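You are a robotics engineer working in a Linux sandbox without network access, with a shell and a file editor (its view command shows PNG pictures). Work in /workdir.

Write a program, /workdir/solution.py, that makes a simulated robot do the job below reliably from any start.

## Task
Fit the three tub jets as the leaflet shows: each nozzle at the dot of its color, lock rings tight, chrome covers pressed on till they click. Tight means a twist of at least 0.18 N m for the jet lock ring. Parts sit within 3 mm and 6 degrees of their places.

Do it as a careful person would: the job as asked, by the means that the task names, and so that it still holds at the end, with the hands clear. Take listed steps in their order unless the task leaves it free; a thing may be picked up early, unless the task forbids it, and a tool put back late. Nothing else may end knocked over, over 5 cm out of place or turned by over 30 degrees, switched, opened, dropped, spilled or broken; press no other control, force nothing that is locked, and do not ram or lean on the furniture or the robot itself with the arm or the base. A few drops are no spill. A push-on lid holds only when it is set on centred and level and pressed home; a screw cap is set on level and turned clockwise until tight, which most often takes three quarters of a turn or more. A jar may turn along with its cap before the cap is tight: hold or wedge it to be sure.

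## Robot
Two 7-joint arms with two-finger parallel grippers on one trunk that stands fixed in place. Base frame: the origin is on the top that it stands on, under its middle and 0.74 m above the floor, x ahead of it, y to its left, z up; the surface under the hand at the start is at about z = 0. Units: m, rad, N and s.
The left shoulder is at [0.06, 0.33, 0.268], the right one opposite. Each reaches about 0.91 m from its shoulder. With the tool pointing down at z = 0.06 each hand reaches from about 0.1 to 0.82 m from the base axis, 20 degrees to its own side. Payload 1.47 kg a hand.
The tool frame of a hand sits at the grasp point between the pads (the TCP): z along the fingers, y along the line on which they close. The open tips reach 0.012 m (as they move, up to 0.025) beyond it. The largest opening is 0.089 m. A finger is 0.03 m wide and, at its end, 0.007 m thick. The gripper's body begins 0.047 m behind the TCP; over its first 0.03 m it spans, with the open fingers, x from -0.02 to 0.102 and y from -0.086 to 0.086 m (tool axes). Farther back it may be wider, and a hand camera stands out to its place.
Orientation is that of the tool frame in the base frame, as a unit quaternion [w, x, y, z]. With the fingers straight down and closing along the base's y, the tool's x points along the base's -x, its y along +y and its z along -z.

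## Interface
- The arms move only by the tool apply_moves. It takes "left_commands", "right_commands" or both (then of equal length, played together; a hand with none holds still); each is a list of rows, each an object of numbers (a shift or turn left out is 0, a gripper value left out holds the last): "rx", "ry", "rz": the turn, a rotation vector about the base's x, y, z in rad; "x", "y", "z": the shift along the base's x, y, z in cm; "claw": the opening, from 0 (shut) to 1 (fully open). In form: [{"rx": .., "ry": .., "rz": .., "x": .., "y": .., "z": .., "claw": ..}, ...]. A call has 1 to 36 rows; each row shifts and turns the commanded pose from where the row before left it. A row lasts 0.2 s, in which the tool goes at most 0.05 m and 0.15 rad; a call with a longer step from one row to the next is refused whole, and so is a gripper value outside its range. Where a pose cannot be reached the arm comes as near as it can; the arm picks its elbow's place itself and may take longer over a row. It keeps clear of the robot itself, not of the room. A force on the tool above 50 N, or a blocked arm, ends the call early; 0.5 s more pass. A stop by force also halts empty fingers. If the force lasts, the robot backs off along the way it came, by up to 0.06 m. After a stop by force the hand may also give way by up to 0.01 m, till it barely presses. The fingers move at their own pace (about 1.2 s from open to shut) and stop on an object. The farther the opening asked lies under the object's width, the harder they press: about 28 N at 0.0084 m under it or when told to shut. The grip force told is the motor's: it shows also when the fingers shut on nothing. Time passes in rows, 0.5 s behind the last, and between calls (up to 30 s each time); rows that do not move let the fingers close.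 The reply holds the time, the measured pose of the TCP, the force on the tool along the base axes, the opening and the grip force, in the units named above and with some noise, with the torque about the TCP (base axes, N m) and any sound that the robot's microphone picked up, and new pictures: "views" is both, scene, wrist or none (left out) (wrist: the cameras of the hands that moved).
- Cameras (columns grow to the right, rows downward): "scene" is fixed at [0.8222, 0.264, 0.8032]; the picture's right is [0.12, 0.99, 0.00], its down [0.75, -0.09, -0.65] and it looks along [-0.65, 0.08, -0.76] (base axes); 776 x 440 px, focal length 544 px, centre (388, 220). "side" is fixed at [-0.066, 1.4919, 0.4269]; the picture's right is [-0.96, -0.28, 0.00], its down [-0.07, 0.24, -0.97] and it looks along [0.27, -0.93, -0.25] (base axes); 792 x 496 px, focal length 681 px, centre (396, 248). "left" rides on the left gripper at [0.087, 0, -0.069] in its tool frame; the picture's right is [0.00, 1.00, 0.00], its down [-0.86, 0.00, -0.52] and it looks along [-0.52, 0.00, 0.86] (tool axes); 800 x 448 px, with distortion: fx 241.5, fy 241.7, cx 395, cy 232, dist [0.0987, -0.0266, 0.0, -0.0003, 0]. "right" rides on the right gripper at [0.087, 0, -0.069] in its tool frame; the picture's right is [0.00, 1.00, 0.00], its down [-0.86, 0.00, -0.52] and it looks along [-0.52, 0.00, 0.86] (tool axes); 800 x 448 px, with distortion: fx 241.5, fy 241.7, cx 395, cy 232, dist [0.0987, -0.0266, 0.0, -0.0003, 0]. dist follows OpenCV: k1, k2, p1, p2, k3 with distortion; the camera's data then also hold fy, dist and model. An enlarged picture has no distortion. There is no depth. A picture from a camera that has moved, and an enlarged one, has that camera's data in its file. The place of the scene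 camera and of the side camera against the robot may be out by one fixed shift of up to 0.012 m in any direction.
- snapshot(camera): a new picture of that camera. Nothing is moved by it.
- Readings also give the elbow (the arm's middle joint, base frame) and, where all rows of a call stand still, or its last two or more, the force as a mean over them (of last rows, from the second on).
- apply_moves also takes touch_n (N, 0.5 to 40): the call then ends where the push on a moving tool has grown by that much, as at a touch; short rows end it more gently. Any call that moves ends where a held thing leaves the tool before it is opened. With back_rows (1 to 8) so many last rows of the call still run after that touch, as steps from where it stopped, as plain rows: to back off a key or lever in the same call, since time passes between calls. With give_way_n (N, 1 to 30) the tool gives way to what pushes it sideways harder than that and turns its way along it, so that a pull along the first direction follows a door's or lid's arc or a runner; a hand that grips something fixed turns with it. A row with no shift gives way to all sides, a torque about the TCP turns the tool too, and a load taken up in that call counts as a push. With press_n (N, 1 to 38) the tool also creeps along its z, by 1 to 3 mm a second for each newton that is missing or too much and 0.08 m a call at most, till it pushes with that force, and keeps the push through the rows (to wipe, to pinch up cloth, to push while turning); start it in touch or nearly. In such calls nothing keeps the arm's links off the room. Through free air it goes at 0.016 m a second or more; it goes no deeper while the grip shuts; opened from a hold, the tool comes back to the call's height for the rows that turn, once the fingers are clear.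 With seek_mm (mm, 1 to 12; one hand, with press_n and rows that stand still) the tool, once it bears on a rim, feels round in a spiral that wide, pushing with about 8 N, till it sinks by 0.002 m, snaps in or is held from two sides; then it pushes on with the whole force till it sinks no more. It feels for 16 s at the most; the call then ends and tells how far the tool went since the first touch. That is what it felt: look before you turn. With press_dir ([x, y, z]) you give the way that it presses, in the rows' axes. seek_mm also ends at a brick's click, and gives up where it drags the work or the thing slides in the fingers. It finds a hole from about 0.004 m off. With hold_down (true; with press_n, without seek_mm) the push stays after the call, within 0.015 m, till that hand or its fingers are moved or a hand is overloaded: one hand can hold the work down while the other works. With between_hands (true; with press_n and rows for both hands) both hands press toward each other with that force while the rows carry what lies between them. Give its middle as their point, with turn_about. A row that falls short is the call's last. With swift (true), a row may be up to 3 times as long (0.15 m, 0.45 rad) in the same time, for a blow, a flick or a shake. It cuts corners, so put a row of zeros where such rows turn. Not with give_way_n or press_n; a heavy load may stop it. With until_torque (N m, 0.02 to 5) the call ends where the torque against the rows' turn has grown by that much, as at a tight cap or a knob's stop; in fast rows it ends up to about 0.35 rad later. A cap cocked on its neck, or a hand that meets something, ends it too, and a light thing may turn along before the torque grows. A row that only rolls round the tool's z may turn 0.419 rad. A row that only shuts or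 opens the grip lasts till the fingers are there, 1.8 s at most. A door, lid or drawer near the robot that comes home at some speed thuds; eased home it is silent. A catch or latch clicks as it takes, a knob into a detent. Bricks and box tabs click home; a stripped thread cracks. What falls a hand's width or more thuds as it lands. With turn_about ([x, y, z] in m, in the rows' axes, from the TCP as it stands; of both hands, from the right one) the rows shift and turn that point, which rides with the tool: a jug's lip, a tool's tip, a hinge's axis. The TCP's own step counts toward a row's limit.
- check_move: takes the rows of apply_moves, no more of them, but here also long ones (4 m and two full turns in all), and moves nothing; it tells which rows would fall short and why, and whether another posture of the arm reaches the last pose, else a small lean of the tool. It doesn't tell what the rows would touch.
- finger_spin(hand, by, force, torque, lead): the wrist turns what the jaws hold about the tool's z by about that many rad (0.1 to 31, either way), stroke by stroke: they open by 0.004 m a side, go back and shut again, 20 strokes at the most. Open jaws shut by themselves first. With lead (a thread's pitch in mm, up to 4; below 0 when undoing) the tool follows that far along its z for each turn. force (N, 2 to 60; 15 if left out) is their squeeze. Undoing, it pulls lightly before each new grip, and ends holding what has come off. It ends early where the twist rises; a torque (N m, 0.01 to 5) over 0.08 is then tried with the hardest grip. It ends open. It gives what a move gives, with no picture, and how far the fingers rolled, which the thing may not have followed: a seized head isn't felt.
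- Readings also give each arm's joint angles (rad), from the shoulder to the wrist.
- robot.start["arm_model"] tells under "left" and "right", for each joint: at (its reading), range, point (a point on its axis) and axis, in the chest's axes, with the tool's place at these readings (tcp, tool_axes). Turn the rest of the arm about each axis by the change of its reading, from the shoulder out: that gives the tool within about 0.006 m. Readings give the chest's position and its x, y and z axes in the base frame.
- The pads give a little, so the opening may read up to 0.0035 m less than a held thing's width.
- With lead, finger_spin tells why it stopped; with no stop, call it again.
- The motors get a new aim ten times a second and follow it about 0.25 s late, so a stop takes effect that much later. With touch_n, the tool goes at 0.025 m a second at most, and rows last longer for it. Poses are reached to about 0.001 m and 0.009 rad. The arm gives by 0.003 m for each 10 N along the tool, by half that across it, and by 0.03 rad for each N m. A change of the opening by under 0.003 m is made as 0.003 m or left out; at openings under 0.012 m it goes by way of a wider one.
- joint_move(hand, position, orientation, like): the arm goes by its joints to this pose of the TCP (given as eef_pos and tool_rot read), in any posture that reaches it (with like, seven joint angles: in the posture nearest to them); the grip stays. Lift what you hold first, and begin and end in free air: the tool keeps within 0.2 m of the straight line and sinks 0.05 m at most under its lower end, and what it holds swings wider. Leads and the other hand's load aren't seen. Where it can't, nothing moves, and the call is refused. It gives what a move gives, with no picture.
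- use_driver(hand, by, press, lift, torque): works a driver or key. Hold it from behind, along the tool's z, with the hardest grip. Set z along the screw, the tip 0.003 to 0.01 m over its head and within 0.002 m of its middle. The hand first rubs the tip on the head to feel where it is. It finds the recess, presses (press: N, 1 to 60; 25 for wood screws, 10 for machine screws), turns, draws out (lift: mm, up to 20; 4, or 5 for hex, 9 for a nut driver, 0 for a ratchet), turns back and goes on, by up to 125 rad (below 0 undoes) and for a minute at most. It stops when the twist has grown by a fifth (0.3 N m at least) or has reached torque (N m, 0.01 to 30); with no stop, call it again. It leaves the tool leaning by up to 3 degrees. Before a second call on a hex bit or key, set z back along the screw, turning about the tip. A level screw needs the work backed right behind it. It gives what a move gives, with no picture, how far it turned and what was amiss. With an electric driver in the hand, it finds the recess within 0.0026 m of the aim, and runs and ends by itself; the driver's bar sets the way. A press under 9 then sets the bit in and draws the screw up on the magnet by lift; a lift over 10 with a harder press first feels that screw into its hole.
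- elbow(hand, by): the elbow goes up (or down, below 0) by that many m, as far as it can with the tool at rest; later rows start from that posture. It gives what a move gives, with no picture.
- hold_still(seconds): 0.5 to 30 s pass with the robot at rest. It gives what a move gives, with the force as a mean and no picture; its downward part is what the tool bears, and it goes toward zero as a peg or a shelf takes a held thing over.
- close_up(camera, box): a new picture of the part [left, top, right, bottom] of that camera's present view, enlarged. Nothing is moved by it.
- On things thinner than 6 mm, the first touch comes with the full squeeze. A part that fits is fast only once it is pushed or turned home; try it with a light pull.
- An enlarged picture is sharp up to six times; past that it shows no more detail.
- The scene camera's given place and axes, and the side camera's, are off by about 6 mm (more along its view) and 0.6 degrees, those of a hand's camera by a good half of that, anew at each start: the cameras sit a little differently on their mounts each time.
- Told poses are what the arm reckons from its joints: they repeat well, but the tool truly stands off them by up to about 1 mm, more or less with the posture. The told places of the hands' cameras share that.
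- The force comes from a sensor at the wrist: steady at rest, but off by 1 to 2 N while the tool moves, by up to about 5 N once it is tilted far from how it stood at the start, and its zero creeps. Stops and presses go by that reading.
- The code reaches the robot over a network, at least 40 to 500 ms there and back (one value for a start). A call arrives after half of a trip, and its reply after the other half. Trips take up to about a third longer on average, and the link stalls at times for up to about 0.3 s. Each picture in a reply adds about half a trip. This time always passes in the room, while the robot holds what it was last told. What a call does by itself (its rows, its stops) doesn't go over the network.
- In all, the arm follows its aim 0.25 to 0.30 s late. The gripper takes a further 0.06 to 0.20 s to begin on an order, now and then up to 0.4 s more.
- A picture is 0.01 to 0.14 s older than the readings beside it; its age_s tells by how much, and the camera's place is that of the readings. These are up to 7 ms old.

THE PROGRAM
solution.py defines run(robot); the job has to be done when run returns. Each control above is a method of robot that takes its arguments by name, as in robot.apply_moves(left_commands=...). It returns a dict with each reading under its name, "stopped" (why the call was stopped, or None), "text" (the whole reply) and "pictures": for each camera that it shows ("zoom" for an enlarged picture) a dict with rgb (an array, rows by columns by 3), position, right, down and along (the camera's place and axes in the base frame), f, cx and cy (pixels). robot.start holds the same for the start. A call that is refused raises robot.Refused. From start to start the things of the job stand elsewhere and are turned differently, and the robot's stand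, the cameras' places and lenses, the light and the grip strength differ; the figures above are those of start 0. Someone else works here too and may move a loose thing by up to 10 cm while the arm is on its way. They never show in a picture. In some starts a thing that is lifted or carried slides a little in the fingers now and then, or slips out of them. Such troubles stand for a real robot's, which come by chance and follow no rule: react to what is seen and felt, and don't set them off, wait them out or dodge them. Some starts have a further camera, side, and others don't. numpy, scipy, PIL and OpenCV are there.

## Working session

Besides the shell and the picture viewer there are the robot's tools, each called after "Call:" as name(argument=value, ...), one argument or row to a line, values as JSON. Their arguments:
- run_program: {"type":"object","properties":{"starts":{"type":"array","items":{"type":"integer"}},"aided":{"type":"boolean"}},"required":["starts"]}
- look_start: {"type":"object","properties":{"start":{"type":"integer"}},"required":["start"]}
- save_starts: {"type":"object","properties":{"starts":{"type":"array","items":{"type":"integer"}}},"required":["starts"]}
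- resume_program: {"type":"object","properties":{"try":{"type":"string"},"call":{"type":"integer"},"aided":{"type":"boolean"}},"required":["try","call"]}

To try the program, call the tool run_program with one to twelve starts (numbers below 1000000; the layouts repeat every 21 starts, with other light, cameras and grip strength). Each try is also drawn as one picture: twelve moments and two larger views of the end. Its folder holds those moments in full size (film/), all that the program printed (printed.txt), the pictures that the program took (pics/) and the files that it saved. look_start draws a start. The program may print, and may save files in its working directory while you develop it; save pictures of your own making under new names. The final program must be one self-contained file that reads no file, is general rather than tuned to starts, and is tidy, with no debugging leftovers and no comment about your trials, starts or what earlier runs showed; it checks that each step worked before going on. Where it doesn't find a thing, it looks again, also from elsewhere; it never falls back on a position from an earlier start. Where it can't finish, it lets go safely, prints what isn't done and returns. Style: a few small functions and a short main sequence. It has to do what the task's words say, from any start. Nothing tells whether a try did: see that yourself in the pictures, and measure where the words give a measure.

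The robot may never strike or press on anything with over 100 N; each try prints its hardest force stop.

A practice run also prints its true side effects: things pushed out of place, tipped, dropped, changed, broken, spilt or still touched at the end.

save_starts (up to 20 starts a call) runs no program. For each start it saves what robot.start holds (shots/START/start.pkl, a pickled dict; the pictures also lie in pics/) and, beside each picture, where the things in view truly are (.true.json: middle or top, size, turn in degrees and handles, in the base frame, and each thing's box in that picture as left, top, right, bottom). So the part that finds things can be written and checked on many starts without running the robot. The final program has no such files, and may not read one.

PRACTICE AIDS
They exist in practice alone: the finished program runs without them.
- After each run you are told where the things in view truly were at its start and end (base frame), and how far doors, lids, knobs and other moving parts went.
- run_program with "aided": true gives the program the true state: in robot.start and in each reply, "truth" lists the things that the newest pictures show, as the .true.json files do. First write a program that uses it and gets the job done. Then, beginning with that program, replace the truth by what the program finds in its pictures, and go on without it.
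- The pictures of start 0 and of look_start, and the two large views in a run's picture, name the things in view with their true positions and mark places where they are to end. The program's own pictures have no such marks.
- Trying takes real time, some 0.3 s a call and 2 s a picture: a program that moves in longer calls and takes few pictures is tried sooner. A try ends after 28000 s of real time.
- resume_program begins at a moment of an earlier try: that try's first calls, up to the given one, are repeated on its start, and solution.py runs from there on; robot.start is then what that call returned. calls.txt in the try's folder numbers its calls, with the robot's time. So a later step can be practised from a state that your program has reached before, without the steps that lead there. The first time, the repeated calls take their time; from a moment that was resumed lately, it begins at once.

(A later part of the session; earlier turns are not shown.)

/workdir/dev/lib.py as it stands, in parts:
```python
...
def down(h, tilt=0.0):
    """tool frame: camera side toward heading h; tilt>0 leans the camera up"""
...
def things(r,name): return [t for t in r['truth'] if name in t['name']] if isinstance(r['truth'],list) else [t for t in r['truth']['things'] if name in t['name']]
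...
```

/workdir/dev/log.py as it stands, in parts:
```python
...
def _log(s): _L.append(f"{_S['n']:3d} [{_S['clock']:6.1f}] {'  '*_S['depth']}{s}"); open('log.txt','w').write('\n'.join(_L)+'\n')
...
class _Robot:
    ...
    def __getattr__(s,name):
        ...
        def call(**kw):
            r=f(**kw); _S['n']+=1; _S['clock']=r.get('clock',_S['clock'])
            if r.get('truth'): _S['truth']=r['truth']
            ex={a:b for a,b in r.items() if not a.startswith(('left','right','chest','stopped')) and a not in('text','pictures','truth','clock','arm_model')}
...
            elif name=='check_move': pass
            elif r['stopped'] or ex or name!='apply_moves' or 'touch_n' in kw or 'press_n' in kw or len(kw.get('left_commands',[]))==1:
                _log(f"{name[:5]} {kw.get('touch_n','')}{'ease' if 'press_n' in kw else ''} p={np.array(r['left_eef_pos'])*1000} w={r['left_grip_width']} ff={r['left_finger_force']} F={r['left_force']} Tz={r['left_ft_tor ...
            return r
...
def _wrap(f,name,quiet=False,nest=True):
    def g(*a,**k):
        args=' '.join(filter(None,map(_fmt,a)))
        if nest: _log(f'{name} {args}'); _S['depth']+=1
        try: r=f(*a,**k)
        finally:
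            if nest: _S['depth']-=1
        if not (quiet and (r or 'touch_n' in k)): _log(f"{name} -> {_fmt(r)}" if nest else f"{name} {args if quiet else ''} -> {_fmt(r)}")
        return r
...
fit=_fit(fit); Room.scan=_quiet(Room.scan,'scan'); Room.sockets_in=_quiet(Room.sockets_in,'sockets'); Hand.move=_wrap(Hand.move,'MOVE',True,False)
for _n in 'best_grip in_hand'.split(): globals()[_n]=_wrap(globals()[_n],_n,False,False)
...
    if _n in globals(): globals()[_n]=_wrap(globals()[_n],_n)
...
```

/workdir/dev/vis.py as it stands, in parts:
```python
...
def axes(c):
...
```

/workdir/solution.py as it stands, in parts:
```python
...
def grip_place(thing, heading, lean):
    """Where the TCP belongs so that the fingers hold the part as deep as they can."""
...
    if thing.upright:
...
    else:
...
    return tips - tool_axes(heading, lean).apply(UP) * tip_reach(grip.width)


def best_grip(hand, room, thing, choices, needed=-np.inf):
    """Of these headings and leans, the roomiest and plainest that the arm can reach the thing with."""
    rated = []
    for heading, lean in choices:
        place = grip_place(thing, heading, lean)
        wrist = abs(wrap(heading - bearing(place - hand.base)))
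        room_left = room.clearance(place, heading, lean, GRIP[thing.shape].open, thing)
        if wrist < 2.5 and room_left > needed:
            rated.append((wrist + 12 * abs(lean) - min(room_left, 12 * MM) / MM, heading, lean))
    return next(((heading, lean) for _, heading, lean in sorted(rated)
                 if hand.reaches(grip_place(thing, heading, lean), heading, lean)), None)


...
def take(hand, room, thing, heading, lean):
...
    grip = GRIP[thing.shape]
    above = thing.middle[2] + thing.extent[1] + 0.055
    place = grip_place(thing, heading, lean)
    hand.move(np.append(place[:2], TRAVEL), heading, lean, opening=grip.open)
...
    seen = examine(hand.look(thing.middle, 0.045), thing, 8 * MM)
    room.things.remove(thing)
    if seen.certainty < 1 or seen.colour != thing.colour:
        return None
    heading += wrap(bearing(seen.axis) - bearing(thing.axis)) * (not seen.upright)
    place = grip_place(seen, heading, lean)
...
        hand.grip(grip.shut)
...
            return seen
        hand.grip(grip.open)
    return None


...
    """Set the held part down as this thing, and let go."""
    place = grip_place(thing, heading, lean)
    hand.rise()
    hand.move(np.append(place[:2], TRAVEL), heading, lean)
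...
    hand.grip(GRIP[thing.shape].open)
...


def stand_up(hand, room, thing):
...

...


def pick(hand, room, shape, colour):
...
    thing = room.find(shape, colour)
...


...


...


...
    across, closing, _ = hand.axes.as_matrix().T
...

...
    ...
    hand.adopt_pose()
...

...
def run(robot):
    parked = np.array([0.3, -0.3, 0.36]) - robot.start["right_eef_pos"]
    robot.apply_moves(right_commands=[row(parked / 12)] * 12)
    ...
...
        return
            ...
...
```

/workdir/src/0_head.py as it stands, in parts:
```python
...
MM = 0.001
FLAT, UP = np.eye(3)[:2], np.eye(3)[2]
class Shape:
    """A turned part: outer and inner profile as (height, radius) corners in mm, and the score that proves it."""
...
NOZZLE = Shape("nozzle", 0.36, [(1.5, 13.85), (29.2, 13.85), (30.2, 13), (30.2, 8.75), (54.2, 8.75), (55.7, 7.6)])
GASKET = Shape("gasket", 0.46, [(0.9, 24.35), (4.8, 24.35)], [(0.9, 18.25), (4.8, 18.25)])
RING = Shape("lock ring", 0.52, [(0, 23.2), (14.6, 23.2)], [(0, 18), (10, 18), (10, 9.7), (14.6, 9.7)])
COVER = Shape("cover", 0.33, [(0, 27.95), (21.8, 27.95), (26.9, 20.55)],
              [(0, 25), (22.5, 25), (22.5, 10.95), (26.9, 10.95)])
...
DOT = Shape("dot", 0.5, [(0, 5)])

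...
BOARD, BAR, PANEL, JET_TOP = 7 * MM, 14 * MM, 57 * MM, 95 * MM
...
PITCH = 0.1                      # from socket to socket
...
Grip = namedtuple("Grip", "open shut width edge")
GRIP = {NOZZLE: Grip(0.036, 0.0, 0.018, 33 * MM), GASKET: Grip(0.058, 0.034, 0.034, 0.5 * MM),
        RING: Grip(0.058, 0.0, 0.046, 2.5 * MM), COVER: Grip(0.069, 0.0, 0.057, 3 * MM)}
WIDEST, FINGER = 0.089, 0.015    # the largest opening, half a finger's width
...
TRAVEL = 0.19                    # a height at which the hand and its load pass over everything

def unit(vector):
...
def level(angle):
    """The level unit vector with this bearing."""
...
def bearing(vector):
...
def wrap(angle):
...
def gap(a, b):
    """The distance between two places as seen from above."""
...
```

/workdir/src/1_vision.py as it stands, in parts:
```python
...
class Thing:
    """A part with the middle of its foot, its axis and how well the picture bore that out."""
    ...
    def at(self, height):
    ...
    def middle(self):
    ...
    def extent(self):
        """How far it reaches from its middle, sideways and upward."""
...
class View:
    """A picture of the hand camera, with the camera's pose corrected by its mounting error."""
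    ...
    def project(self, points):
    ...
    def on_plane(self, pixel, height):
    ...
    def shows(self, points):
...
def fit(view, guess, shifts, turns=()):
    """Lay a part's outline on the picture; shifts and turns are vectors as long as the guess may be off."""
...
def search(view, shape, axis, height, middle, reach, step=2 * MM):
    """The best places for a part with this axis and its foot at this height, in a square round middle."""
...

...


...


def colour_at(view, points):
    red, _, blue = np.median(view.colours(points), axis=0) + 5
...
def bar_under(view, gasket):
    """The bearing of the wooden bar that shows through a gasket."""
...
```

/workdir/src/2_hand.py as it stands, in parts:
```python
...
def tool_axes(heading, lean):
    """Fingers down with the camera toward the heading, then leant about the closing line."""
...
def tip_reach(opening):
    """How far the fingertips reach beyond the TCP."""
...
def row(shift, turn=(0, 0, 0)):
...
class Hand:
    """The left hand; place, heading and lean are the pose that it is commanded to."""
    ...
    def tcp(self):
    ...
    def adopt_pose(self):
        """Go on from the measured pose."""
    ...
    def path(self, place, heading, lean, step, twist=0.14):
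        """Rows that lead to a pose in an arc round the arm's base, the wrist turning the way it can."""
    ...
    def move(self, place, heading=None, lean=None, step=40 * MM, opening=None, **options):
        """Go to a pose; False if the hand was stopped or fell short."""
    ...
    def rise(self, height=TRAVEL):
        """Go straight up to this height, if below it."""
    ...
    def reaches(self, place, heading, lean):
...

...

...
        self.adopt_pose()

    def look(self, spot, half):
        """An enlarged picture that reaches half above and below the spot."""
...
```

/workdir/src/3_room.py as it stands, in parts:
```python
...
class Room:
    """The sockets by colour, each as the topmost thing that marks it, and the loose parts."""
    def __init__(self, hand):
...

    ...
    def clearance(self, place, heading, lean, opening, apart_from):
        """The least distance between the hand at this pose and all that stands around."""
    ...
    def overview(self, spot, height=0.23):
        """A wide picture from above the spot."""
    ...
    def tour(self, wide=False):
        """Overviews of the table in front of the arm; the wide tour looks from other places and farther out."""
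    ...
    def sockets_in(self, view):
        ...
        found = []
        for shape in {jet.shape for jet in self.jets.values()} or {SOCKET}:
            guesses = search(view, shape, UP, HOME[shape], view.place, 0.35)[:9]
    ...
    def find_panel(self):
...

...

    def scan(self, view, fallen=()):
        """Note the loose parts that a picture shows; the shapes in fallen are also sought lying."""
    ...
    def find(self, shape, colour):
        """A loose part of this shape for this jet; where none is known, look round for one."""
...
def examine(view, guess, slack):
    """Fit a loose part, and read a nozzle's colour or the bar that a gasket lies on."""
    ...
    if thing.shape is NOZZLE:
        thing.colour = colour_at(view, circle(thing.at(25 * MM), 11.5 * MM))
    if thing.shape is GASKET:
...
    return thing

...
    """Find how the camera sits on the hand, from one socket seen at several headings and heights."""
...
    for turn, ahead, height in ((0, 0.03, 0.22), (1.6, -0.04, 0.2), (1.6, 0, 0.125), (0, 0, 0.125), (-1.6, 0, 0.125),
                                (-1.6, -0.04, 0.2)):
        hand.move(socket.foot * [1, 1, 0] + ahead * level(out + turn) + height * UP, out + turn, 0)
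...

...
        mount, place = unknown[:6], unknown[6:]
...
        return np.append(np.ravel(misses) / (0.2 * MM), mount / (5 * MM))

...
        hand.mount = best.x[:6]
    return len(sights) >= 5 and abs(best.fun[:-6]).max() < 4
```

```bash
cd /workdir && python3 - <<'EOF'
import re
def sub(f,a,b):
    s=open(f).read(); assert s.count(a)==1,(f,a,s.count(a)); open(f,'w').write(s.replace(a,b))
sub('src/0_head.py','''COLLAR = Shape("collar", 0.15, [(0, 17.5), (12.4, 17.5), (13, 16.9)], [(12, 14.4), (13, 15.4)])
''','''STEM = Shape("stem", 0.3, [(0, 8.75), (24, 8.75), (25.5, 7.6)])
SOCKET = Shape("socket", 0.4, [(0, 14.4)])
''')
sub('src/0_head.py','HOME = {COLLAR: PANEL, NOZZLE: 39 * MM, GASKET: PANEL, RING: 61.5 * MM, COVER: 57.5 * MM}',
 'HOME = {SOCKET: 69 * MM, NOZZLE: 39 * MM, STEM: 69 * MM, GASKET: PANEL, RING: 61.5 * MM, COVER: 57.5 * MM}\nPERCH = {NOZZLE: 0, GASKET: 5 * MM, RING: 6 * MM, COVER: 4 * MM}    # how far above its home it is let go')
sub('src/0_head.py','TRAVEL = 0.19 ','''HEADINGS = np.arange(36) * np.pi / 18
SLANT, SPARE = np.pi / 4, 3 * MM  # the lean that rights a lying nozzle, and the room to leave for it
TRAVEL = 0.19 ''')
sub('src/1_vision.py','''    angles = np.linspace(0, 2 * np.pi, 48, endpoint=False)
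    red, _, blue = view.colours(gasket.foot + 12 * MM * np.array([level(a) for a in angles])).T
    return np.angle((red - blue) @ np.exp(2j * angles)) / 2
''','''    red, _, blue = view.colours(circle(gasket.foot, 12 * MM)).T
    return np.angle((red - blue) @ np.exp(2j * HEADINGS)) / 2
''')
sub('src/1_vision.py','''def colour_at(view, points):''','''def spot_near(view, thing, depth=0.0):
    """An upright thing found anew within a few centimetres, and so far off along the line of sight."""
    guess = search(view, thing.shape, UP, thing.foot[2], thing.foot, 0.025)[0]
    return fit(view, guess, [*FLAT * 3 * MM, unit(view.place - guess.foot) * depth])


def circle(middle, radius):
    return middle + radius * np.array([level(angle) for angle in HEADINGS])


def colour_at(view, points):''')
sub('src/3_room.py','or {COLLAR}:','or {SOCKET}:')
sub('src/3_room.py','colour_at(view, thing.at(np.linspace(8, 42, 9)[:, None] * MM))','colour_at(view, circle(thing.at(25 * MM), 11.5 * MM))')
sub('src/3_room.py','self.hand, self.jets, self.things, self.leaflet = hand, {}, [], None','self.hand, self.jets, self.things, self.vacant, self.leaflet = hand, {}, [], [], None')
s=open('src/3_room.py').read()
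s=s[:s.index('def calibrate')]+'''def calibrate(hand, socket):
    """Find how the camera sits on the hand, from one socket seen at several headings and heights."""
    out, pictures = bearing(socket.foot - hand.base), []
    for turn, ahead, height in ((0, 0.03, 0.22), (1.6, -0.04, 0.2), (1.6, 0, 0.125), (0, 0, 0.125), (-1.6, 0, 0.125),
                                (-1.6, -0.04, 0.2)):
        hand.move(socket.foot * [1, 1, 0] + ahead * level(out + turn) + height * UP, out + turn, 0)
        pictures.append(hand.look(socket.foot, 0.045).picture)

    def misfit(unknown, sights):
        mount, place = unknown[:6], unknown[6:]
        misses = [View(picture, mount).on_plane(pixel, HOME[SOCKET])[:2] - place for picture, pixel in sights]
        return np.append(np.ravel(misses) / (0.2 * MM), mount / (5 * MM))

    for depth in (10 * MM, 2 * MM):
        views = [View(picture, hand.mount) for picture in pictures]
        sights = [(view.picture, view.project(seen.foot)) for view in views
                  if (seen := spot_near(view, socket, depth)).certainty > 1]
        best = least_squares(misfit, [*hand.mount, *socket.foot[:2]], x_scale=MM, loss="soft_l1", args=[sights])
        hand.mount = best.x[:6]
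    return len(sights) >= 5 and abs(best.fun[:-6]).max() < 4
'''
open('src/3_room.py','w').write(s)
sub('src/2_hand.py','''    def look(self, spot, half):''','''    def holds(self, shape):
        return self.opening > GRIP[shape].width - 3 * MM and self.reading["left_finger_force"] > 1

    def ease_down(self, force):
        """Press down for a moment, giving way sideways, so that a chamfer can centre what is held."""
        self.reading = self.robot.apply_moves(left_commands=[row(np.zeros(3))] * 8, press_n=force, give_way_n=1.5,
                                              press_dir=[0, 0, -1])
        self.adopt_pose()

    def look(self, spot, half):''')
EOF
cat > src/4_pick.py <<'EOF'

# ---------------------------------------------------------------- picking

def grip_place(thing, heading, lean):
    """Where the TCP belongs so that the fingers hold the part as deep as they can."""
    grip, corner = GRIP[thing.shape], FINGER * abs(np.sin(lean))
    if thing.upright:
        tips = thing.at(grip.edge + corner - (thing.bar is not None) * 5 * MM)
    else:
        tips = thing.at(grip.edge - MM + FINGER * np.cos(lean)) + UP * (2.5 * MM + corner - thing.shape.radius)
    return tips - tool_axes(heading, lean).apply(UP) * tip_reach(grip.width)


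def best_grip(hand, room, thing, choices, needed=-np.inf):
    """Of these headings and leans, the roomiest and plainest that the arm can reach the thing with."""
    rated = []
    for heading, lean in choices:
        place = grip_place(thing, heading, lean)
        wrist = abs(wrap(heading - bearing(place - hand.base)))
        room_left = room.clearance(place, heading, lean, GRIP[thing.shape].open, thing)
        if wrist < 2.5 and room_left > needed:
            rated.append((wrist + 12 * abs(lean) - min(room_left, 12 * MM) / MM, heading, lean))
    return next(((heading, lean) for _, heading, lean in sorted(rated)
                 if hand.reaches(grip_place(thing, heading, lean), heading, lean)), None)


def upright_choices(thing):
    headings = HEADINGS
    if thing.bar is not None:
        headings = [thing.bar + half + turn for half in (0, np.pi) for turn in (0, -0.3, 0.3)]
    return [(heading, lean) for heading in headings for lean in (0, -0.3, 0.3)]


def take(hand, room, thing, heading, lean):
    """Look closely, go down, close on the thing and lift it; how it lay, or None if it is gone or was missed."""
    grip = GRIP[thing.shape]
    above = thing.middle[2] + thing.extent[1] + 0.055
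    place = grip_place(thing, heading, lean)
    hand.move(np.append(place[:2], TRAVEL), heading, lean, opening=grip.open)
    hand.move(np.append(place[:2], above), heading, lean)
    seen = examine(hand.look(thing.middle, 0.045), thing, 8 * MM)
    room.things.remove(thing)
    if seen.certainty < 1 or seen.colour != thing.colour:
        return None
    heading += wrap(bearing(seen.axis) - bearing(thing.axis)) * (not seen.upright)
    place = grip_place(seen, heading, lean)
    hand.move(np.append(place[:2], above - 0.02), heading, lean)
    hand.move(place, heading, lean, step=4 * MM, touch_n=5)
    if np.linalg.norm(hand.tcp - place) < 2.5 * MM:
        hand.grip(grip.shut)
        if hand.opening < grip.width + 3 * MM and hand.holds(thing.shape) and hand.rise(above + 0.02):
            return seen
        hand.grip(grip.open)
    return None


def put_down(hand, room, thing, heading, lean):
    """Set the held part down as this thing, and let go."""
    place = grip_place(thing, heading, lean)
    hand.rise()
    hand.move(np.append(place[:2], TRAVEL), heading, lean)
    hand.move(place + 0.025 * UP, heading, lean)
    hand.move(place - 8 * MM * UP, heading, lean, step=2 * MM, touch_n=3)
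    hand.grip(GRIP[thing.shape].open)
    room.things.append(thing)


def stand_up(hand, room, thing):
    """Take a lying nozzle by its stem with the hand aslant, slant the hand the other way and set it down.

    Where there is no room for that grip, take it from above and lay it where there is."""
    way = bearing(-thing.axis)
    choice = (best_grip(hand, room, thing, [(way, SLANT)], SPARE)
              or best_grip(hand, room, thing, [(way, 0), (way + np.pi, 0)]))
    taken = choice and take(hand, room, thing, *choice)
    if not (taken and hand.rise()):
        return
    for spot in [taken.middle - NOZZLE.radius * UP, *room.vacant]:
        if choice[1] == SLANT:
            goal = replace(taken, foot=spot, axis=UP)
            if pose := best_grip(hand, room, goal, [(heading, -SLANT) for heading in HEADINGS], SPARE):
                return put_down(hand, room, goal, *pose)
            continue
        for new_way in bearing(spot - hand.base) + np.array([1.5, -1.5, 1, -1, 2, -2, 0]):
            goal = replace(taken, foot=spot + NOZZLE.radius * (UP + 2 * level(new_way)), axis=-level(new_way))
            poses = [(new_way + choice[0] - way, 0), (new_way, SLANT)]
            if all(best_grip(hand, room, goal, [pose], 3 * SPARE) for pose in poses):
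                return put_down(hand, room, goal, *poses[0])
    put_down(hand, room, taken, *choice)


def pick(hand, room, shape, colour):
    """Find a part and lift it upright; how it stood and was taken, or None."""
    thing = room.find(shape, colour)
    for _ in range(8):
        if thing:
            room.scan(room.overview(thing.middle), [shape])
            thing = room.find(shape, colour)
        if not thing:
            break
        if not thing.upright:
            stand_up(hand, room, thing)
        elif choice := best_grip(hand, room, thing, upright_choices(thing)):
            if taken := take(hand, room, thing, *choice):
                return taken, *choice
    return None

EOF
cat > src/5_fit.py <<'EOF'

# ---------------------------------------------------------------- fitting

def over(hand, jet, height, back=0.0, lean=0.0, turn=1.0):
    """Bring the TCP over a socket, or so far short of it; the hand stands turned to spare the elbow."""
    heading = bearing(jet.foot - hand.base) + turn
    spot = jet.foot * [1, 1, 0] - back * level(heading)
    if gap(spot, hand.place) > 5 * MM or abs(wrap(heading - hand.heading)) > 0.1:
        safe = max(height, JET_TOP + 0.04)
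        if not (hand.rise(safe) and hand.move(spot + safe * UP, heading, lean)):
            return False
    return hand.move(spot + height * UP, heading, lean)


def hover(hand, room, colour, height, lean):
    """Carry the held part to just short of its socket and see where that is now; None if it isn't found."""
    for _ in range(2):
        jet = room.jets[colour]
        if not over(hand, jet, height, 0.04, lean):
            return None
        seen = spot_near(hand.look(jet.middle, 0.045), jet)
        if seen.certainty > 0.8:
            jet.foot = seen.foot
            return jet
        room.find_panel()
    return None


def in_hand(hand, held, usual):
    """From the TCP to the foot of the held part, which may have slid from its usual place."""
    across, closing, _ = hand.axes.as_matrix().T
    guess = Thing(held.shape, hand.tcp + usual, UP)
    seen = fit(hand.look(guess.middle, 0.04), guess, [across * 7 * MM, closing * 1.5 * MM, UP * 8 * MM], closing * 0.1)
    return seen.foot - hand.tcp if seen.score > 0.25 else usual


def set_on(hand, room, colour, held, lean):
    """Lower the held part into or onto its socket; True if it got as far down as it goes unfastened."""
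    shape, rest = held.shape, HOME[held.shape] + PERCH[held.shape]
    for _ in range(3):
        height = JET_TOP + 0.02 + grip_place(held, 0, lean)[2] - held.foot[2]
        jet = hand.holds(shape) and hover(hand, room, colour, height, lean)
        if not (jet and hand.holds(shape)):
            return False
        usual = held.foot - grip_place(held, hand.heading, lean)
        if shape is GASKET:
            hand.move(jet.foot * [1, 1, 0] - usual + (JET_TOP + 0.02) * UP)
            hand.move(hand.place - 0.03 * UP, step=4 * MM, touch_n=3)
            hand.grip(GRIP[GASKET].shut)
        offset = in_hand(hand, held, usual)
        hand.move(np.append(jet.foot[:2] - offset[:2], hand.place[2]))
        for _ in range(3):
            hand.move(np.append(hand.place[:2], rest - 3 * MM - offset[2]), step=3 * MM, touch_n=3)
            hand.ease_down(6)
            if hand.tcp[2] + offset[2] < rest + (10 if shape is GASKET else 2) * MM:
                return True
    return False


def part_on(hand, jet, shape):
    """The part of this shape that sits on the socket, home or a little above it; None if none shows."""
    over(hand, jet, JET_TOP + 0.04, back=0.025)
    guess = Thing(shape, np.append(jet.foot[:2], HOME[shape] + 4 * MM), UP)
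    seen = fit(hand.look(guess.middle, 0.045), guess, [*FLAT * 4 * MM, UP * 8 * MM], FLAT * 0.12)
    return seen if seen.certainty > 0.7 else None


def is_home(seen):
    return abs(seen.foot[2] - HOME[seen.shape]) < 1.8 * MM and seen.axis[2] > np.cos(0.06)


def press(hand, jet, seen, opening, force, turn):
    """Press a part down with the fingertips on both sides of the stem."""
    tall = seen.shape.height + tip_reach(opening)
    hand.grip(opening)
    if over(hand, jet, seen.foot[2] + tall + 8 * MM, turn=turn):
        hand.move(np.append(jet.foot[:2], HOME[seen.shape] + tall - 0.02), step=2 * MM, touch_n=force)


def seat_nozzle(hand, jet, seen, attempt):
    if not is_home(seen):
        press(hand, jet, seen, 0.0, 8, 1.0)
    return True


def seat_gasket(hand, jet, seen, attempt):
    press(hand, jet, seen, 0.038, 18 + 8 * attempt, (-1) ** attempt)
    return True


def screw_ring(hand, jet, seen, attempt):
    if not over(hand, jet, grip_place(seen, 0, 0)[2] + 2.5 * MM):
        return False
    hand.reading = hand.robot.finger_spin(hand="left", by=28, force=20, torque=0.25, lead=2)
    hand.adopt_pose()
    return "torque asked" in (hand.reading["stopped"] or "")


def click_cover(hand, jet, seen, attempt):
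    press(hand, jet, seen, 0.023, 40 if attempt else 30, (-1) ** attempt)
    return True


def mount(hand, room, colour, shape, fasten):
    """Fetch one part, put it on its socket, and fasten it till it is seen to be home."""
    shown, seen = STEM if shape is NOZZLE else shape, None
    for _ in range(4):
        picked = pick(hand, room, shape, colour)
        if not picked:
            return False
        held, heading, lean = picked
        if not set_on(hand, room, colour, held, lean) and hand.holds(shape):
            put_down(hand, room, held, heading, lean)
            continue
        if shape is not GASKET:
            room.vacant.append(held.foot)
        hand.grip(GRIP[shape].open)
        if seen := part_on(hand, room.jets[colour], shown):
            break
    for attempt in range(4):
        if seen:
            fast = fasten(hand, room.jets[colour], seen, attempt)
            seen = part_on(hand, room.jets[colour], shown)
            if fast and seen and is_home(seen):
                if shape is not NOZZLE:
                    room.jets[colour] = Thing(shape, np.append(seen.foot[:2], HOME[shape]), UP)
                return True
    return False


def run(robot):
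    parked = np.array([0.3, -0.3, 0.36]) - robot.start["right_eef_pos"]
    robot.apply_moves(right_commands=[row(parked / 12)] * 12)
    hand = Hand(robot)
    room = Room(hand)
    if not (room.find_panel() and any(calibrate(hand, socket) for socket in room.sockets_by_ease()) and room.find_panel()):
        print("Nothing is done: the panel's sockets were not found.")
        return
    for view in room.tour():
        room.scan(view, [NOZZLE])
    colours = sorted(room.jets, key=lambda colour: not any(t.colour == colour and t.upright for t in room.things))
    for shape, fasten in ((NOZZLE, seat_nozzle), (GASKET, seat_gasket), (RING, screw_ring), (COVER, click_cover)):
        for colour in list(colours):
            if not mount(hand, room, colour, shape, fasten):
                print(f"The {colour} jet is not done, from its {shape.name} on.")
                colours.remove(colour)
    hand.rise(0.25)
EOF
python3 - <<'EOF'
def sub(f,a,b):
    s=open(f).read(); assert s.count(a)==1,(f,a,s.count(a)); open(f,'w').write(s.replace(a,b))
sub('/workdir/src/0_head.py','Grip(0.058, 0.034, 0.034, -4.5 * MM)','Grip(0.058, 0.034, 0.034, 0.5 * MM)')
sub('/workdir/src/3_room.py','''        thing.bar = bar_under(view, thing)''','''        thing.bar = bar_under(view, thing) if abs(thing.foot[2] - BAR) < 3.5 * MM else None''')
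sub('/workdir/src/3_room.py','''    def scan(self''','''    def sockets_by_ease(self):
        return sorted(self.jets.values(), key=lambda jet: abs(gap(jet.foot, self.hand.base) - 0.22))

    def scan(self''')
sub('/workdir/dev/log.py',"for _n in 'calibrate take put_down stand_up set_on slip_on seat_nozzle seat_gasket screw_ring click_cover press mount'.split():","for _n in 'calibrate take put_down stand_up set_on screw_ring press mount'.split():")
sub('/workdir/dev/log.py',"'best_grip in_hand lower'","'best_grip in_hand'")
sub('/workdir/dev/log.py',"""if name=='close_up': _log(f"picture {_S['n']}")""","""if name=='close_up': _S['pic']+=1; _log(f"picture #{_S['pic']}")""")
sub('/workdir/dev/log.py',"or 'touch_n' in kw or","or 'touch_n' in kw or 'press_n' in kw or")
sub('/workdir/dev/log.py',"{name} {kw.get('touch_n','')} p=","{name[:5]} {kw.get('touch_n','')}{'ease' if 'press_n' in kw else ''} p=")
sub('/workdir/dev/log.py',"{(r['stopped'] or '')[:110]}","{(r['stopped'] or '').replace('stopped in ','').replace(' (left hand)','').replace('the force on the tool changed by as much as was asked','touch').split('; the comm')[0][:150]}")
sub('/workdir/dev/log.py',"if not (quiet and r):","if not (quiet and (r or 'touch_n' in k)):")
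EOF
cat > dev/pic.py <<'EOF'
import sys,glob,os
# usage: pic.py run cols width k1 k2 ... (k-th zoom picture) -> dev/a.png
fs=sorted(glob.glob(f'/workdir/runs/{sys.argv[1]}/pics/*_zoom.png'),key=lambda f:int(os.path.basename(f).split('_')[0]))
os.system(f"python3 /workdir/dev/mont.py /workdir/dev/a.png {sys.argv[2]} {sys.argv[3]} "+' '.join(fs[int(k)-1] for k in sys.argv[4:]))
EOF
sed -i 's/COLLAR/SOCKET/' dev/env.py; dev/build.sh log.py && python3 -c "import ast;ast.parse(open('solution.py').read())" && python3 -m pyflakes solution.py 2>/dev/null | head; grep -n COLLAR src/*
```

```text
(no output)
```

Call:
run_program(
  starts=[0,1,3,6],
  aided=true,
)

```text
start 0: the program crashed; ended at 281 s after 173 calls; force stops 0; side effects: none; picture: runs/021_start0/film.png
truly, at the start (base frame, m): blue jet nozzle middle [0.22, 0.669, 0.035], turned -157.0 degrees; jet gasket middle [0.213, 0.135, 0.017], turned -90.0 degrees; yellow jet nozzle middle [0.161, 0.568, 0.035], turned 11.0 degrees; jet gasket middle [0.258, 0.05, 0.017], turned -90.0 degrees; grey jet nozzle middle [0.257, 0.575, 0.035], turned 31.0 degrees; jet gasket middle [0.303, 0.135, 0.017], turned -90.0 degrees; jet lock ring middle [0.429, 0.598, 0.015], turned -170.0 degrees; chrome jet cover middle [0.382, 0.286, 0.021], turned 135.0 degrees; jet lock ring middle [0.427, 0.499, 0.015], turned 41.0 degrees; chrome jet cover middle [0.408, 0.16, 0.021], turned -16.0 degrees; jet lock ring middle [0.409, 0.407, 0.015], turned -1.0 degrees; chrome jet cover middle [0.408, 0.04, 0.021], turned -62.0 degrees; teal pajama top middle [0.31, -0.228, 0.022], its own corners (two of the hem, then the upper outer ends) [[0.333, -0.279, 0.003], [0.304, -0.224, 0.002], [0.372,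 -0.196, 0.001], [0.195, -0.272, 0.002]], the middle of its top edge [0.275, -0.183, 0.002], 22% lying open
truly, at the end (base frame, m): blue jet nozzle middle [0.254, 0.45, 0.067], turned -128.0 degrees; jet gasket middle [0.254, 0.25, 0.06], turned -37.0 degrees; yellow jet nozzle middle [0.254, 0.35, 0.067], turned 5.0 degrees; jet gasket middle [0.258, 0.05, 0.017], turned -90.0 degrees; grey jet nozzle middle [0.253, 0.25, 0.067], turned 15.0 degrees; jet gasket middle [0.303, 0.135, 0.017], turned -90.0 degrees; jet lock ring middle [0.429, 0.598, 0.015], turned -170.0 degrees; chrome jet cover middle [0.382, 0.286, 0.021], turned 135.0 degrees; jet lock ring middle [0.427, 0.499, 0.015], turned 41.0 degrees; chrome jet cover middle [0.408, 0.16, 0.021], turned -16.0 degrees; jet lock ring middle [0.409, 0.407, 0.015], turned -1.0 degrees; chrome jet cover middle [0.408, 0.04, 0.021], turned -62.0 degrees; jet panel middle [0.253, 0.35, 0.039], turned -90.0 degrees; tub jets board middle [0.328, 0.35, 0.007], turned -90.0 degrees; teal pajama top middle [0.31, -0.228, 0.022], its own corners (two of the hem, then the upper outer ends) [[0.333, -0.279, 0.003], [0.304, -0.224, 0.002], [0.372, -0.196, 0.001], [0.195, -0.272, 0.002]], the middle of its top edge [0.275, -0.183, 0.002], 22% lying open; tub jets leaflet middle [0.6, 0.35, 0.133], turned -90.0 degrees
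Traceback (most recent call last):
  File "solution.py", line 843, in run
    _run(_Robot(robot)); _log(f'end cpu {_time.process_time():.0f}')
    ~~~~^^^^^^^^^^^^^^^
  File "solution.py", line 777, in run
    if not mount(hand, room, colour, shape, fasten):
           ~~~~~^^^^^^^^^^^^^^^^^^^^^^^^^^^^^^^^^^^
  File "solution.py", line 815, in g
    try: r=f(*a,**k)
           ~^^^^^^^^
  File "solution.py", line 755, in mount
    fast = fasten(hand, room.jets[colour], seen, attempt)
  File "solution.py", line 720, in seat_gasket
    press(hand, jet, seen, 0.038, 18 + 8 * attempt, (-1) ** attempt)
    ~~~~~^^^^^^^^^^^^^^^^^^^^^^^^^^^^^^^^^^^^^^^^^^^^^^^^^^^^^^^^^^^
  File "solution.py", line 815, in g
    try: r=f(*a,**k)
           ~^^^^^^^^
  File "solution.py", line 710, in press
    hand.move(np.append(jet.foot[:2], HOME[seen.shape] + tall - 0.02), step=2 * MM, touch_n=force)
    ~~~~~~~~~^^^^^^^^^^^^^^^^^^^^^^^^^^^^^^^^^^^^^^^^^^^^^^^^^^^^^^^^^^^^^^^^^^^^^^^^^^^^^^^^^^^^^
  File "solution.py", line 815, in g
    try: r=f(*a,**k)
           ~^^^^^^^^
  File "solution.py", line 319, in move
    self.reading = self.robot.apply_moves(left_commands=list(part), **options)
                   ~~~~~~~~~~~~~~~~~~~~~~^^^^^^^^^^^^^^^^^^^^^^^^^^^^^^^^^^^^^
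  File "solution.py", line 802, in call
    r=f(**kw); _S['n']+=1; _S['clock']=r.get('clock',_S['clock'])
Refused: 42 is not a number from 0.5 to 40

start 1: the program ran to its end; ended at 590 s after 361 calls; force stops 0; side effects: none; picture: runs/021_start1/film.png
truly, at the start (base frame, m): blue jet nozzle middle [0.325, 0.674, 0.035], turned 29.0 degrees; jet gasket middle [0.213, 0.135, 0.017], turned -90.0 degrees; yellow jet nozzle middle [0.116, 0.491, 0.028], turned -71.0 degrees; jet gasket middle [0.258, 0.05, 0.017], turned -90.0 degrees; grey jet nozzle middle [0.277, 0.546, 0.035], turned -32.0 degrees; jet gasket middle [0.303, 0.135, 0.017], turned -90.0 degrees; jet lock ring middle [0.433, 0.604, 0.015], turned -178.0 degrees; chrome jet cover middle [0.393, 0.301, 0.021], turned -173.0 degrees; jet lock ring middle [0.361, 0.505, 0.015], turned -132.0 degrees; chrome jet cover middle [0.366, 0.205, 0.021], turned -75.0 degrees; jet lock ring middle [0.403, 0.43, 0.015], turned -90.0 degrees; chrome jet cover middle [0.423, 0.019, 0.021], turned 159.0 degrees; jet panel middle [0.253, 0.35, 0.039], turned -90.0 degrees; tub jets board middle [0.328, 0.35, 0.007], turned -90.0 degrees; tub jets leaflet middle [0.6, 0.35, 0.133], turned -90.0 degrees; teal pajama top middle [0.31, -0.228, 0.022], its own corners (two of the hem, then the upper outer ends) [[0.333, -0.279, 0.003], [0.304, -0.224, 0.002], [0.372, -0.196, 0.001], [0.195, -0.272, 0.002]], the middle of its top edge [0.275, -0.183, 0.002], 22% lying open
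truly, at the end (base frame, m): blue jet nozzle middle [0.253, 0.451, 0.067], turned 69.0 degrees; jet gasket middle [0.25, 0.254, 0.069], turned -29.0 degrees; yellow jet nozzle middle [0.254, 0.35, 0.067], turned -77.0 degrees; jet gasket middle [0.255, 0.345, 0.074], turned -1.0 degrees; grey jet nozzle middle [0.253, 0.25, 0.067], turned -77.0 degrees; jet gasket middle [0.255, 0.345, 0.069], turned 5.0 degrees; jet lock ring middle [0.433, 0.604, 0.015], turned -178.0 degrees; chrome jet cover middle [0.393, 0.301, 0.021], turned -173.0 degrees; jet lock ring middle [0.361, 0.505, 0.015], turned -132.0 degrees; chrome jet cover middle [0.366, 0.205, 0.021], turned -75.0 degrees; jet lock ring middle [0.403, 0.43, 0.015], turned -90.0 degrees; chrome jet cover middle [0.423, 0.019, 0.021], turned 159.0 degrees; teal pajama top middle [0.31, -0.228, 0.022], its own corners (two of the hem, then the upper outer ends) [[0.333, -0.279, 0.003], [0.304, -0.224, 0.002], [0.372, -0.196, 0.001], [0.195, -0.272, 0.002]], the middle of its top edge [0.275, -0.183, 0.002], 22% lying open; folded pajama top middle [0.577, -0.264, 0.031], turned 1.0 degrees; folded pajama top middle [0.576, -0.256, 0.01], turned -1.0 degrees
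The grey jet is not done, from its gasket on.
The yellow jet is not done, from its gasket on.
The blue jet is not done, from its gasket on.

start 3: the program ran to its end; ended at 805 s after 381 calls; force stops 0; side effects: none; picture: runs/021_start3/film.png
truly, at the start (base frame, m): blue jet nozzle middle [0.268, 0.575, 0.035], turned -179.0 degrees; jet gasket middle [0.213, 0.035, 0.017], turned -90.0 degrees; yellow jet nozzle middle [0.11, 0.499, 0.014], turned -85.0 degrees; jet gasket middle [0.258, -0.05, 0.017], turned -90.0 degrees; grey jet nozzle middle [0.265, 0.501, 0.035], turned 9.0 degrees; jet gasket middle [0.303, 0.035, 0.017], turned -90.0 degrees; jet lock ring middle [0.443, 0.498, 0.015], turned 42.0 degrees; chrome jet cover middle [0.424, 0.179, 0.021], turned -139.0 degrees; jet lock ring middle [0.403, 0.415, 0.015], turned -90.0 degrees; chrome jet cover middle [0.375, 0.09, 0.021], turned 170.0 degrees; jet lock ring middle [0.374, 0.33, 0.015], turned -111.0 degrees; chrome jet cover middle [0.436, -0.002, 0.021], turned -111.0 degrees; jet panel middle [0.253, 0.25, 0.039], turned -90.0 degrees; tub jets board middle [0.328, 0.25, 0.007], turned -90.0 degrees; tub jets leaflet middle [0.6, 0.25, 0.133], turned -90.0 degrees
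truly, at the end (base frame, m): blue jet nozzle middle [0.253, 0.348, 0.067], turned -166.0 degrees; jet gasket middle [0.254, 0.149, 0.059], turned -57.0 degrees; yellow jet nozzle middle [0.11, 0.499, 0.014], turned -85.0 degrees; jet gasket middle [0.258, -0.05, 0.017], turned -88.0 degrees; grey jet nozzle middle [0.253, 0.149, 0.067], turned -16.0 degrees; jet gasket middle [0.25, 0.354, 0.069], turned -55.0 degrees; jet lock ring middle [0.443, 0.498, 0.015], turned 42.0 degrees; chrome jet cover middle [0.424, 0.179, 0.021], turned -139.0 degrees; jet lock ring middle [0.403, 0.415, 0.015], turned -90.0 degrees; chrome jet cover middle [0.254, 0.149, 0.071], turned -136.0 degrees; jet lock ring middle [0.253, 0.149, 0.069], turned -108.0 degrees; chrome jet cover middle [0.436, -0.002, 0.021], turned -111.0 degrees; jet panel middle [0.253, 0.249, 0.039], turned -90.0 degrees; tub jets board middle [0.328, 0.25, 0.007], turned -90.0 degrees; teal pajama top middle [0.31, -0.328, 0.022], its own corners (two of the hem, then the upper outer ends) [[0.333, -0.379, 0.003], [0.304, -0.324, 0.002], [0.372, -0.296, 0.001], [0.195, -0.372, 0.002]], the middle of its top edge [0.275, -0.283, 0.002], 22% lying open; tub jets leaflet middle [0.6, 0.25, 0.133], turned -90.0 degrees
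The yellow jet is not done, from its nozzle on.
The blue jet is not done, from its gasket on.

start 6: the program ran to its end; ended at 869 s after 646 calls; force stops 0; side effects: none; picture: runs/021_start6/film.png
truly, at the start (base frame, m): blue jet nozzle middle [0.195, 0.656, 0.035], turned 29.0 degrees; jet gasket middle [0.213, 0.135, 0.017], turned -90.0 degrees; yellow jet nozzle middle [0.108, 0.438, 0.028], turned 43.0 degrees; jet gasket middle [0.258, 0.05, 0.017], turned -90.0 degrees; grey jet nozzle middle [0.196, 0.564, 0.035], turned -50.0 degrees; jet gasket middle [0.303, 0.135, 0.017], turned -90.0 degrees; jet lock ring middle [0.403, 0.6, 0.015], turned -90.0 degrees; chrome jet cover middle [0.403, 0.28, 0.021], turned -90.0 degrees; jet lock ring middle [0.368, 0.53, 0.015], turned 172.0 degrees; chrome jet cover middle [0.403, 0.19, 0.021], turned -90.0 degrees; jet lock ring middle [0.361, 0.404, 0.015], turned 3.0 degrees; chrome jet cover middle [0.378, 0.075, 0.021], turned -137.0 degrees; jet panel middle [0.253, 0.35, 0.039], turned -90.0 degrees; tub jets board middle [0.328, 0.35, 0.007], turned -90.0 degrees; tub jets leaflet middle [0.6, 0.35, 0.133], turned -90.0 degrees; teal pajama top middle [0.31, -0.228, 0.022], its own corners (two of the hem, then the upper outer ends) [[0.333, -0.279, 0.003], [0.304, -0.224, 0.002], [0.372, -0.196, 0.001], [0.195, -0.272, 0.002]], the middle of its top edge [0.275, -0.183, 0.002], 22% lying open
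truly, at the end (base frame, m): blue jet nozzle middle [0.253, 0.45, 0.067], turned 48.0 degrees; jet gasket middle [0.25, 0.355, 0.069], turned 1.0 degrees; yellow jet nozzle middle [0.254, 0.349, 0.067], turned 39.0 degrees; jet gasket middle [0.254, 0.249, 0.059], turned -37.0 degrees; grey jet nozzle middle [0.254, 0.249, 0.067], turned -75.0 degrees; jet gasket middle [0.302, 0.128, 0.016], turned -84.0 degrees; jet lock ring middle [0.403, 0.6, 0.015], turned -90.0 degrees; chrome jet cover middle [0.395, 0.282, 0.021], turned -100.0 degrees; jet lock ring middle [0.368, 0.53, 0.015], turned 172.0 degrees; chrome jet cover middle [0.403, 0.19, 0.021], turned -90.0 degrees; jet lock ring middle [0.254, 0.249, 0.069], turned 21.0 degrees; chrome jet cover middle [0.378, 0.075, 0.021], turned -137.0 degrees; jet panel middle [0.254, 0.349, 0.039], turned -90.0 degrees; tub jets board middle [0.328, 0.35, 0.007], turned -90.0 degrees; tub jets leaflet middle [0.6, 0.35, 0.133], turned -90.0 degrees; teal pajama top middle [0.31, -0.228, 0.022], its own corners (two of the hem, then the upper outer ends) [[0.333, -0.279, 0.003], [0.304, -0.224, 0.002], [0.372, -0.196, 0.001], [0.195, -0.272, 0.002]], the middle of its top edge [0.275, -0.183, 0.002], 22% lying open
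The blue jet is not done, from its nozzle on.
The yellow jet is not done, from its gasket on.
The grey jet is not done, from its cover on.
```

```bash
cd /workdir && cat > dev/lg.sh <<'EOF'
#!/bin/bash
# lg.sh run from_pattern lines
f=/workdir/runs/$1/log.txt
n=$(grep -n -m1 -- "$2" $f | cut -d: -f1)
tail -n +$n $f | grep -v "picture #\|press ->" | sed -E 's/ ax=\[-?0\.0? +-?0\.0? +1\. ?\]//g; s/ +/ /g; s/\[ /[/g; s/ \]/]/g' | head -${3:-60} | cut -c1-${4:-190}
EOF
chmod +x dev/lg.sh; dev/lg.sh 021_start0 "mount grey gasket" 50; echo; dev/lg.sh 021_start1 "mount grey gasket" 50
```

```text
118 [196.1] mount grey gasket
121 [202.5] scan 0.4s <gasket [304.1 134.5 14.4] s=0.61 bar=0.02> <gasket [214.4 133.9 15.9] s=0.60 bar=0.01>
122 [202.5] best_grip -> (-0.2887, -0.3000)
122 [202.5] take <gasket [214.4 133.9 15.9] s=0.60 bar=0.01> -0.2887 -0.3000
125 [207.1] fit <gasket [214.1 134.7 13.9] s=0.59 bar=0.01> moved [-0.3 0.7 -2.] err [1.1 -0.3 -0.7] tilt 0
127 [210.7] apply 5 p=[221.1 132.3 37.3] w=0.0577 ff=0.0 F=[-0.1, 0.3, 0.4] Tz=0.01 
128 [212.3] apply p=[221.2 132.2 38.2] w=0.0348 ff=3.4 F=[0.1, 0.0, 2.7] Tz=0.0 
129 [213.7] take -> <gasket [214.1 134.7 13.9] s=0.59 bar=0.01>
129 [213.7] set_on grey <gasket [214.1 134.7 13.9] s=0.59 bar=0.01> -0.3000
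133 [218.6] fit <socket [253.6 250. 69.] s=0.55> moved [-0. 0.3 0.]
135 [223.0] apply 3 p=[259. 253.8 108.] w=0.0488 ff=28.5 F=[0.0, 0.2, 0.6] Tz=0.0 
136 [224.0] apply p=[259.1 253.9 108.2] w=0.0496 ff=27.6 F=[0.2, 0.2, 0.7] Tz=0.0 
137 [224.0] fit <gasket [251.8 248.6 83.9] s=0.39> moved [-1.3 -1.1 -1.] err [-0.2 -0.4 -0.7] tilt 2
137 [224.0] in_hand -> [-7.3 -5.3 -24.3]
139 [227.9] apply 3 p=[260.5 255.5 92.4] w=0.0496 ff=27.7 F=[0.1, 0.2, 0.6] Tz=-0.01 row 7: touch 
140 [230.3] apply ease p=[260.9 255.5 89.] w=0.0496 ff=27.7 F=[-1.4, 0.1, 5.9] Tz=-0.04 
140 [230.3] set_on -> True
141 [232.1] apply p=[260.9 255.5 88.9] w=0.0577 ff=0.0 F=[0.3, 0.1, 0.6] Tz=-0.01 
145 [236.2] fit <gasket [253.9 250.2 65.9] ax=[0.14 0.14 0.98] s=0.63> moved [0.2 0.2 4.9] err [0.2 -0.5 0.2] tilt 12
145 [236.2] press <socket [253.6 250. 69.] s=0.88> <gasket [253.9 250.2 65.9] ax=[0.14 0.14 0.98] s=0.63> 0.0380 18 1
146 [238.1] apply p=[232.7 234.9 134.5] w=0.0377 ff=0.2 F=[0.1, 0.2, 0.3] Tz=0.0 
149 [242.9] apply 18 p=[254.4 249.1 97.5] w=0.0377 ff=0.1 F=[0.3, 0.8, 2.9] Tz=0.0 row 8: touch 
153 [246.5] fit <gasket [254.2 249.8 65.2] ax=[0.14 0.14 0.98] s=0.50> moved [0.5 -0.2 4.2] err [0.5 0.1 0.6] tilt 16
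153 [246.5] press <socket [253.6 250. 69.] s=0.88> <gasket [254.2 249.8 65.2] ax=[0.14 0.14 0.98] s=0.50> 0.0380 26 -1
154 [247.9] apply p=[233.1 236.3 134.2] w=0.0377 ff=0.0 F=[0.1, 0.2, 0.5] Tz=0.01 
157 [256.8] apply 26 p=[254.2 249.6 87.] w=0.0377 ff=0.0 F=[-0.7, 0.5, 3.8] Tz=0.01 row 15: touch 
161 [263.3] fit <gasket [254.2 249.4 55.9] ax=[0.08 0.07 0.99] s=0.43> moved [0.6 -0.6 -5.1] err [0.4 -0.5 -1.7] tilt 0
161 [263.3] press <socket [253.6 250. 69.] s=0.88> <gasket [254.2 249.4 55.9] ax=[0.08 0.07 0.99] s=0.43> 0.0380 34 1
162 [264.8] apply p=[232.3 236.3 133.9] w=0.0377 ff=0.1 F=[0.3, 0.1, 0.4] Tz=0.0 
165 [270.4] apply 34 p=[254.1 248.7 86.8] w=0.0377 ff=0.0 F=[-1.6, -0.1, 4.1] Tz=-0.02 row 11: touch 
169 [274.2] fit <gasket [254.3 249.3 55.7] ax=[0.08 0.07 0.99] s=0.43> moved [0.6 -0.7 -5.3] err [0.5 -0.5 -1.9] tilt 0
169 [274.2] press <socket [253.6 250. 69.] s=0.88> <gasket [254.3 249.3 55.7] ax=[0.08 0.07 0.99] s=0.43> 0.0380 42 -1
170 [275.7] apply p=[232.8 236.6 134.] w=0.0377 ff=0.1 F=[0.3, 0.2, 0.4] Tz=0.01 

116 [195.7] mount grey gasket
119 [202.2] scan 0.4s <gasket [213.2 134.7 15.6] s=0.61 bar=0.00> <gasket [302.7 134.8 14.7] s=0.56 bar=0.00>
120 [202.2] best_grip -> (-0.2969, -0.3000)
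120 [202.2] take <gasket [213.2 134.7 15.6] s=0.61 bar=0.00> -0.2969 -0.3000
123 [207.0] fit <gasket [213.4 134.7 14.4] s=0.68 bar=0.00> moved [0.2 0. -1.2] err [0.4 -0.3 -0.2] tilt 0
125 [210.7] apply 5 p=[219.9 132.5 37.5] w=0.0576 ff=0.1 F=[0.3, 0.3, 0.6] Tz=0.02 
126 [212.3] apply p=[219.9 132.4 38.2] w=0.0348 ff=2.8 F=[0.0, 0.3, 2.7] Tz=0.02 
127 [213.7] take -> <gasket [213.4 134.7 14.4] s=0.68 bar=0.01>
127 [213.7] set_on grey <gasket [213.4 134.7 14.4] s=0.68 bar=0.01> -0.3000
131 [218.8] fit <socket [253.6 249.1 69.] s=0.44> moved [1. -0.8 0.]
133 [223.3] apply 3 p=[259.9 253.4 108.4] w=0.0336 ff=0.0 F=[0.4, 0.3, 0.3] Tz=0.0 row 9: the held thing left the tool 
134 [224.3] apply p=[260. 253.3 108.6] w=0.0336 ff=0.0 F=[0.4, 0.1, 0.3] Tz=-0.01 
135 [224.3] fit <gasket [248.3 243.5 97.4] ax=[-0.02 -0.02 1.] s=0.11> moved [-5.7 -5.7 12.1]
135 [224.3] in_hand -> [-5.9 -4.1 -23.3]
137 [228.1] apply 3 p=[259.6 252.8 94.8] w=0.0336 ff=0.2 F=[0.0, 0.4, 1.4] Tz=0.01 row 7: touch 
138 [230.4] apply ease p=[260. 253. 94.5] w=0.034 ff=1.1 F=[-1.4, 0.4, 6.7] Tz=0.02 
138 [230.4] set_on -> True
139 [232.2] apply p=[259.9 253. 94.5] w=0.0576 ff=0.0 F=[0.5, 0.3, 0.8] Tz=0.0 
143 [236.5] fit <gasket [251.6 248.6 68.] ax=[-0.12 -0.05 0.99] s=0.23> moved [-2. -0.5 7.] err [1.3 -5.6 1.4] tilt 23
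146 [241.5] scan 0.4s <cover [365.4 204.3 7.8] s=0.55> <gasket [257.9 50.1 15.] s=0.60 bar=-0.01> <gasket [302.9 134.3 16.] s=0.62 bar=0.01>
147 [241.5] best_grip -> (-0.2855, -0.3000)
147 [241.5] take <gasket [302.9 134.3 16.] s=0.62 bar=0.01> -0.2855 -0.3000
150 [246.0] fit <gasket [302.9 135.1 14.] s=0.69 bar=0.01> moved [-0. 0.8 -2.] err [-0.1 0.1 -0.6] tilt 0
152 [249.7] apply 5 p=[309.5 133.4 37.2] w=0.0576 ff=0.0 F=[0.8, 0.3, 0.5] Tz=0.02 
153 [251.3] apply p=[309.9 132.8 38.1] w=0.0348 ff=3.3 F=[-0.1, 0.7, 3.4] Tz=0.01 
154 [252.8] take -> <gasket [302.9 135.1 14.] s=0.69 bar=0.02>
154 [252.8] set_on grey <gasket [302.9 135.1 14.] s=0.69 bar=0.02> -0.3000
158 [257.9] fit <socket [249.9 251.8 69.] s=0.29> moved [0.2 0.7 0.]
161 [261.7] sockets 0.1s {blue:<socket [253.3 450.2 69.] s=0.49>, yellow:<socket [253.4 349.8 69.] s=0.46>, grey:<socket [249.6 242.8 69.] s=0.36>}
164 [265.6] fit <socket [249.8 252. 69.] s=0.28> moved [0.3 -0.8 0.]
167 [269.5] sockets 0.1s {blue:<socket [253.4 449.9 69.] s=0.47>, yellow:<socket [253.5 349.6 69.] s=0.44>, grey:<socket [250.4 252.4 69.] s=0.34>}
167 [269.5] set_on -> False
167 [269.5] put_down <gasket [302.9 135.1 14.] s=0.69 bar=0.02> -0.2855 -0.3000
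170 [278.1] apply 3 p=[309.6 133.4 37.8] w=0.0348 ff=2.7 F=[0.4, 0.5, 0.1] Tz=0.03 row 15: touch 
171 [279.5] apply p=[309.6 133.4 37.9] w=0.0576 ff=0.1 F=[0.4, 0.5, 0.2] Tz=0.03 
171 [279.5] put_down -> None
174 [283.2] scan 0.4s <cover [365.7 204.3 8.4] s=0.55> <gasket [258.1 50.2 14.7] s=0.61 bar=-0.01> <gasket [302.8 134.8 15.8] s=0.62 bar=0.01>
175 [283.2] best_grip -> (-0.2911, -0.3000)
175 [283.2] take <gasket [302.8 134.8 15.8] s=0.62 bar=0.01> -0.2911 -0.3000
178 [287.8] fit <gasket [302.9 135.2 14.2] s=0.68 bar=0.01> moved [0.1 0.4 -1.6] err [-0.1 0.2 -0.4] tilt 0
180 [291.7] apply 5 p=[309.9 133.2 37.8] w=0.0576 ff=0.0 F=[0.9, 0.3, 0.4] Tz=0.03 
181 [293.3] apply p=[309.7 133. 38.4] w=0.0348 ff=2.1 F=[1.0, 0.2, 1.7] Tz=0.02 
182 [294.7] take -> <gasket [302.9 135.2 14.2] s=0.68 bar=0.02>
182 [294.7] set_on grey <gasket [302.9 135.2 14.2] s=0.68 bar=0.02> -0.3000
186 [299.8] fit <socket [249.5 251.6 69.] s=0.27> moved [-0.8 -0.8 0.]
189 [303.8] sockets 0.1s {blue:<socket [253.4 450.2 69.] s=0.45>, yellow:<socket [253.6 349.6 69.] s=0.43>, grey:<socket [250.8 253.4 69.] s=0.34>}
192 [307.6] fit <socket [250.7 257.6 69.] s=0.26> moved [-0.1 0.2 0.]
195 [311.5] sockets 0.1s {blue:<socket [253.3 450.2 69.] s=0.45>, yellow:<socket [253.3 349.6 69.] s=0.45>, grey:<socket [245.8 249.6 69.] s=0.33>}
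195 [311.5] set_on -> False
195 [311.5] put_down <gasket [302.9 135.2 14.2] s=0.68 bar=0.02> -0.2911 -0.3000
```

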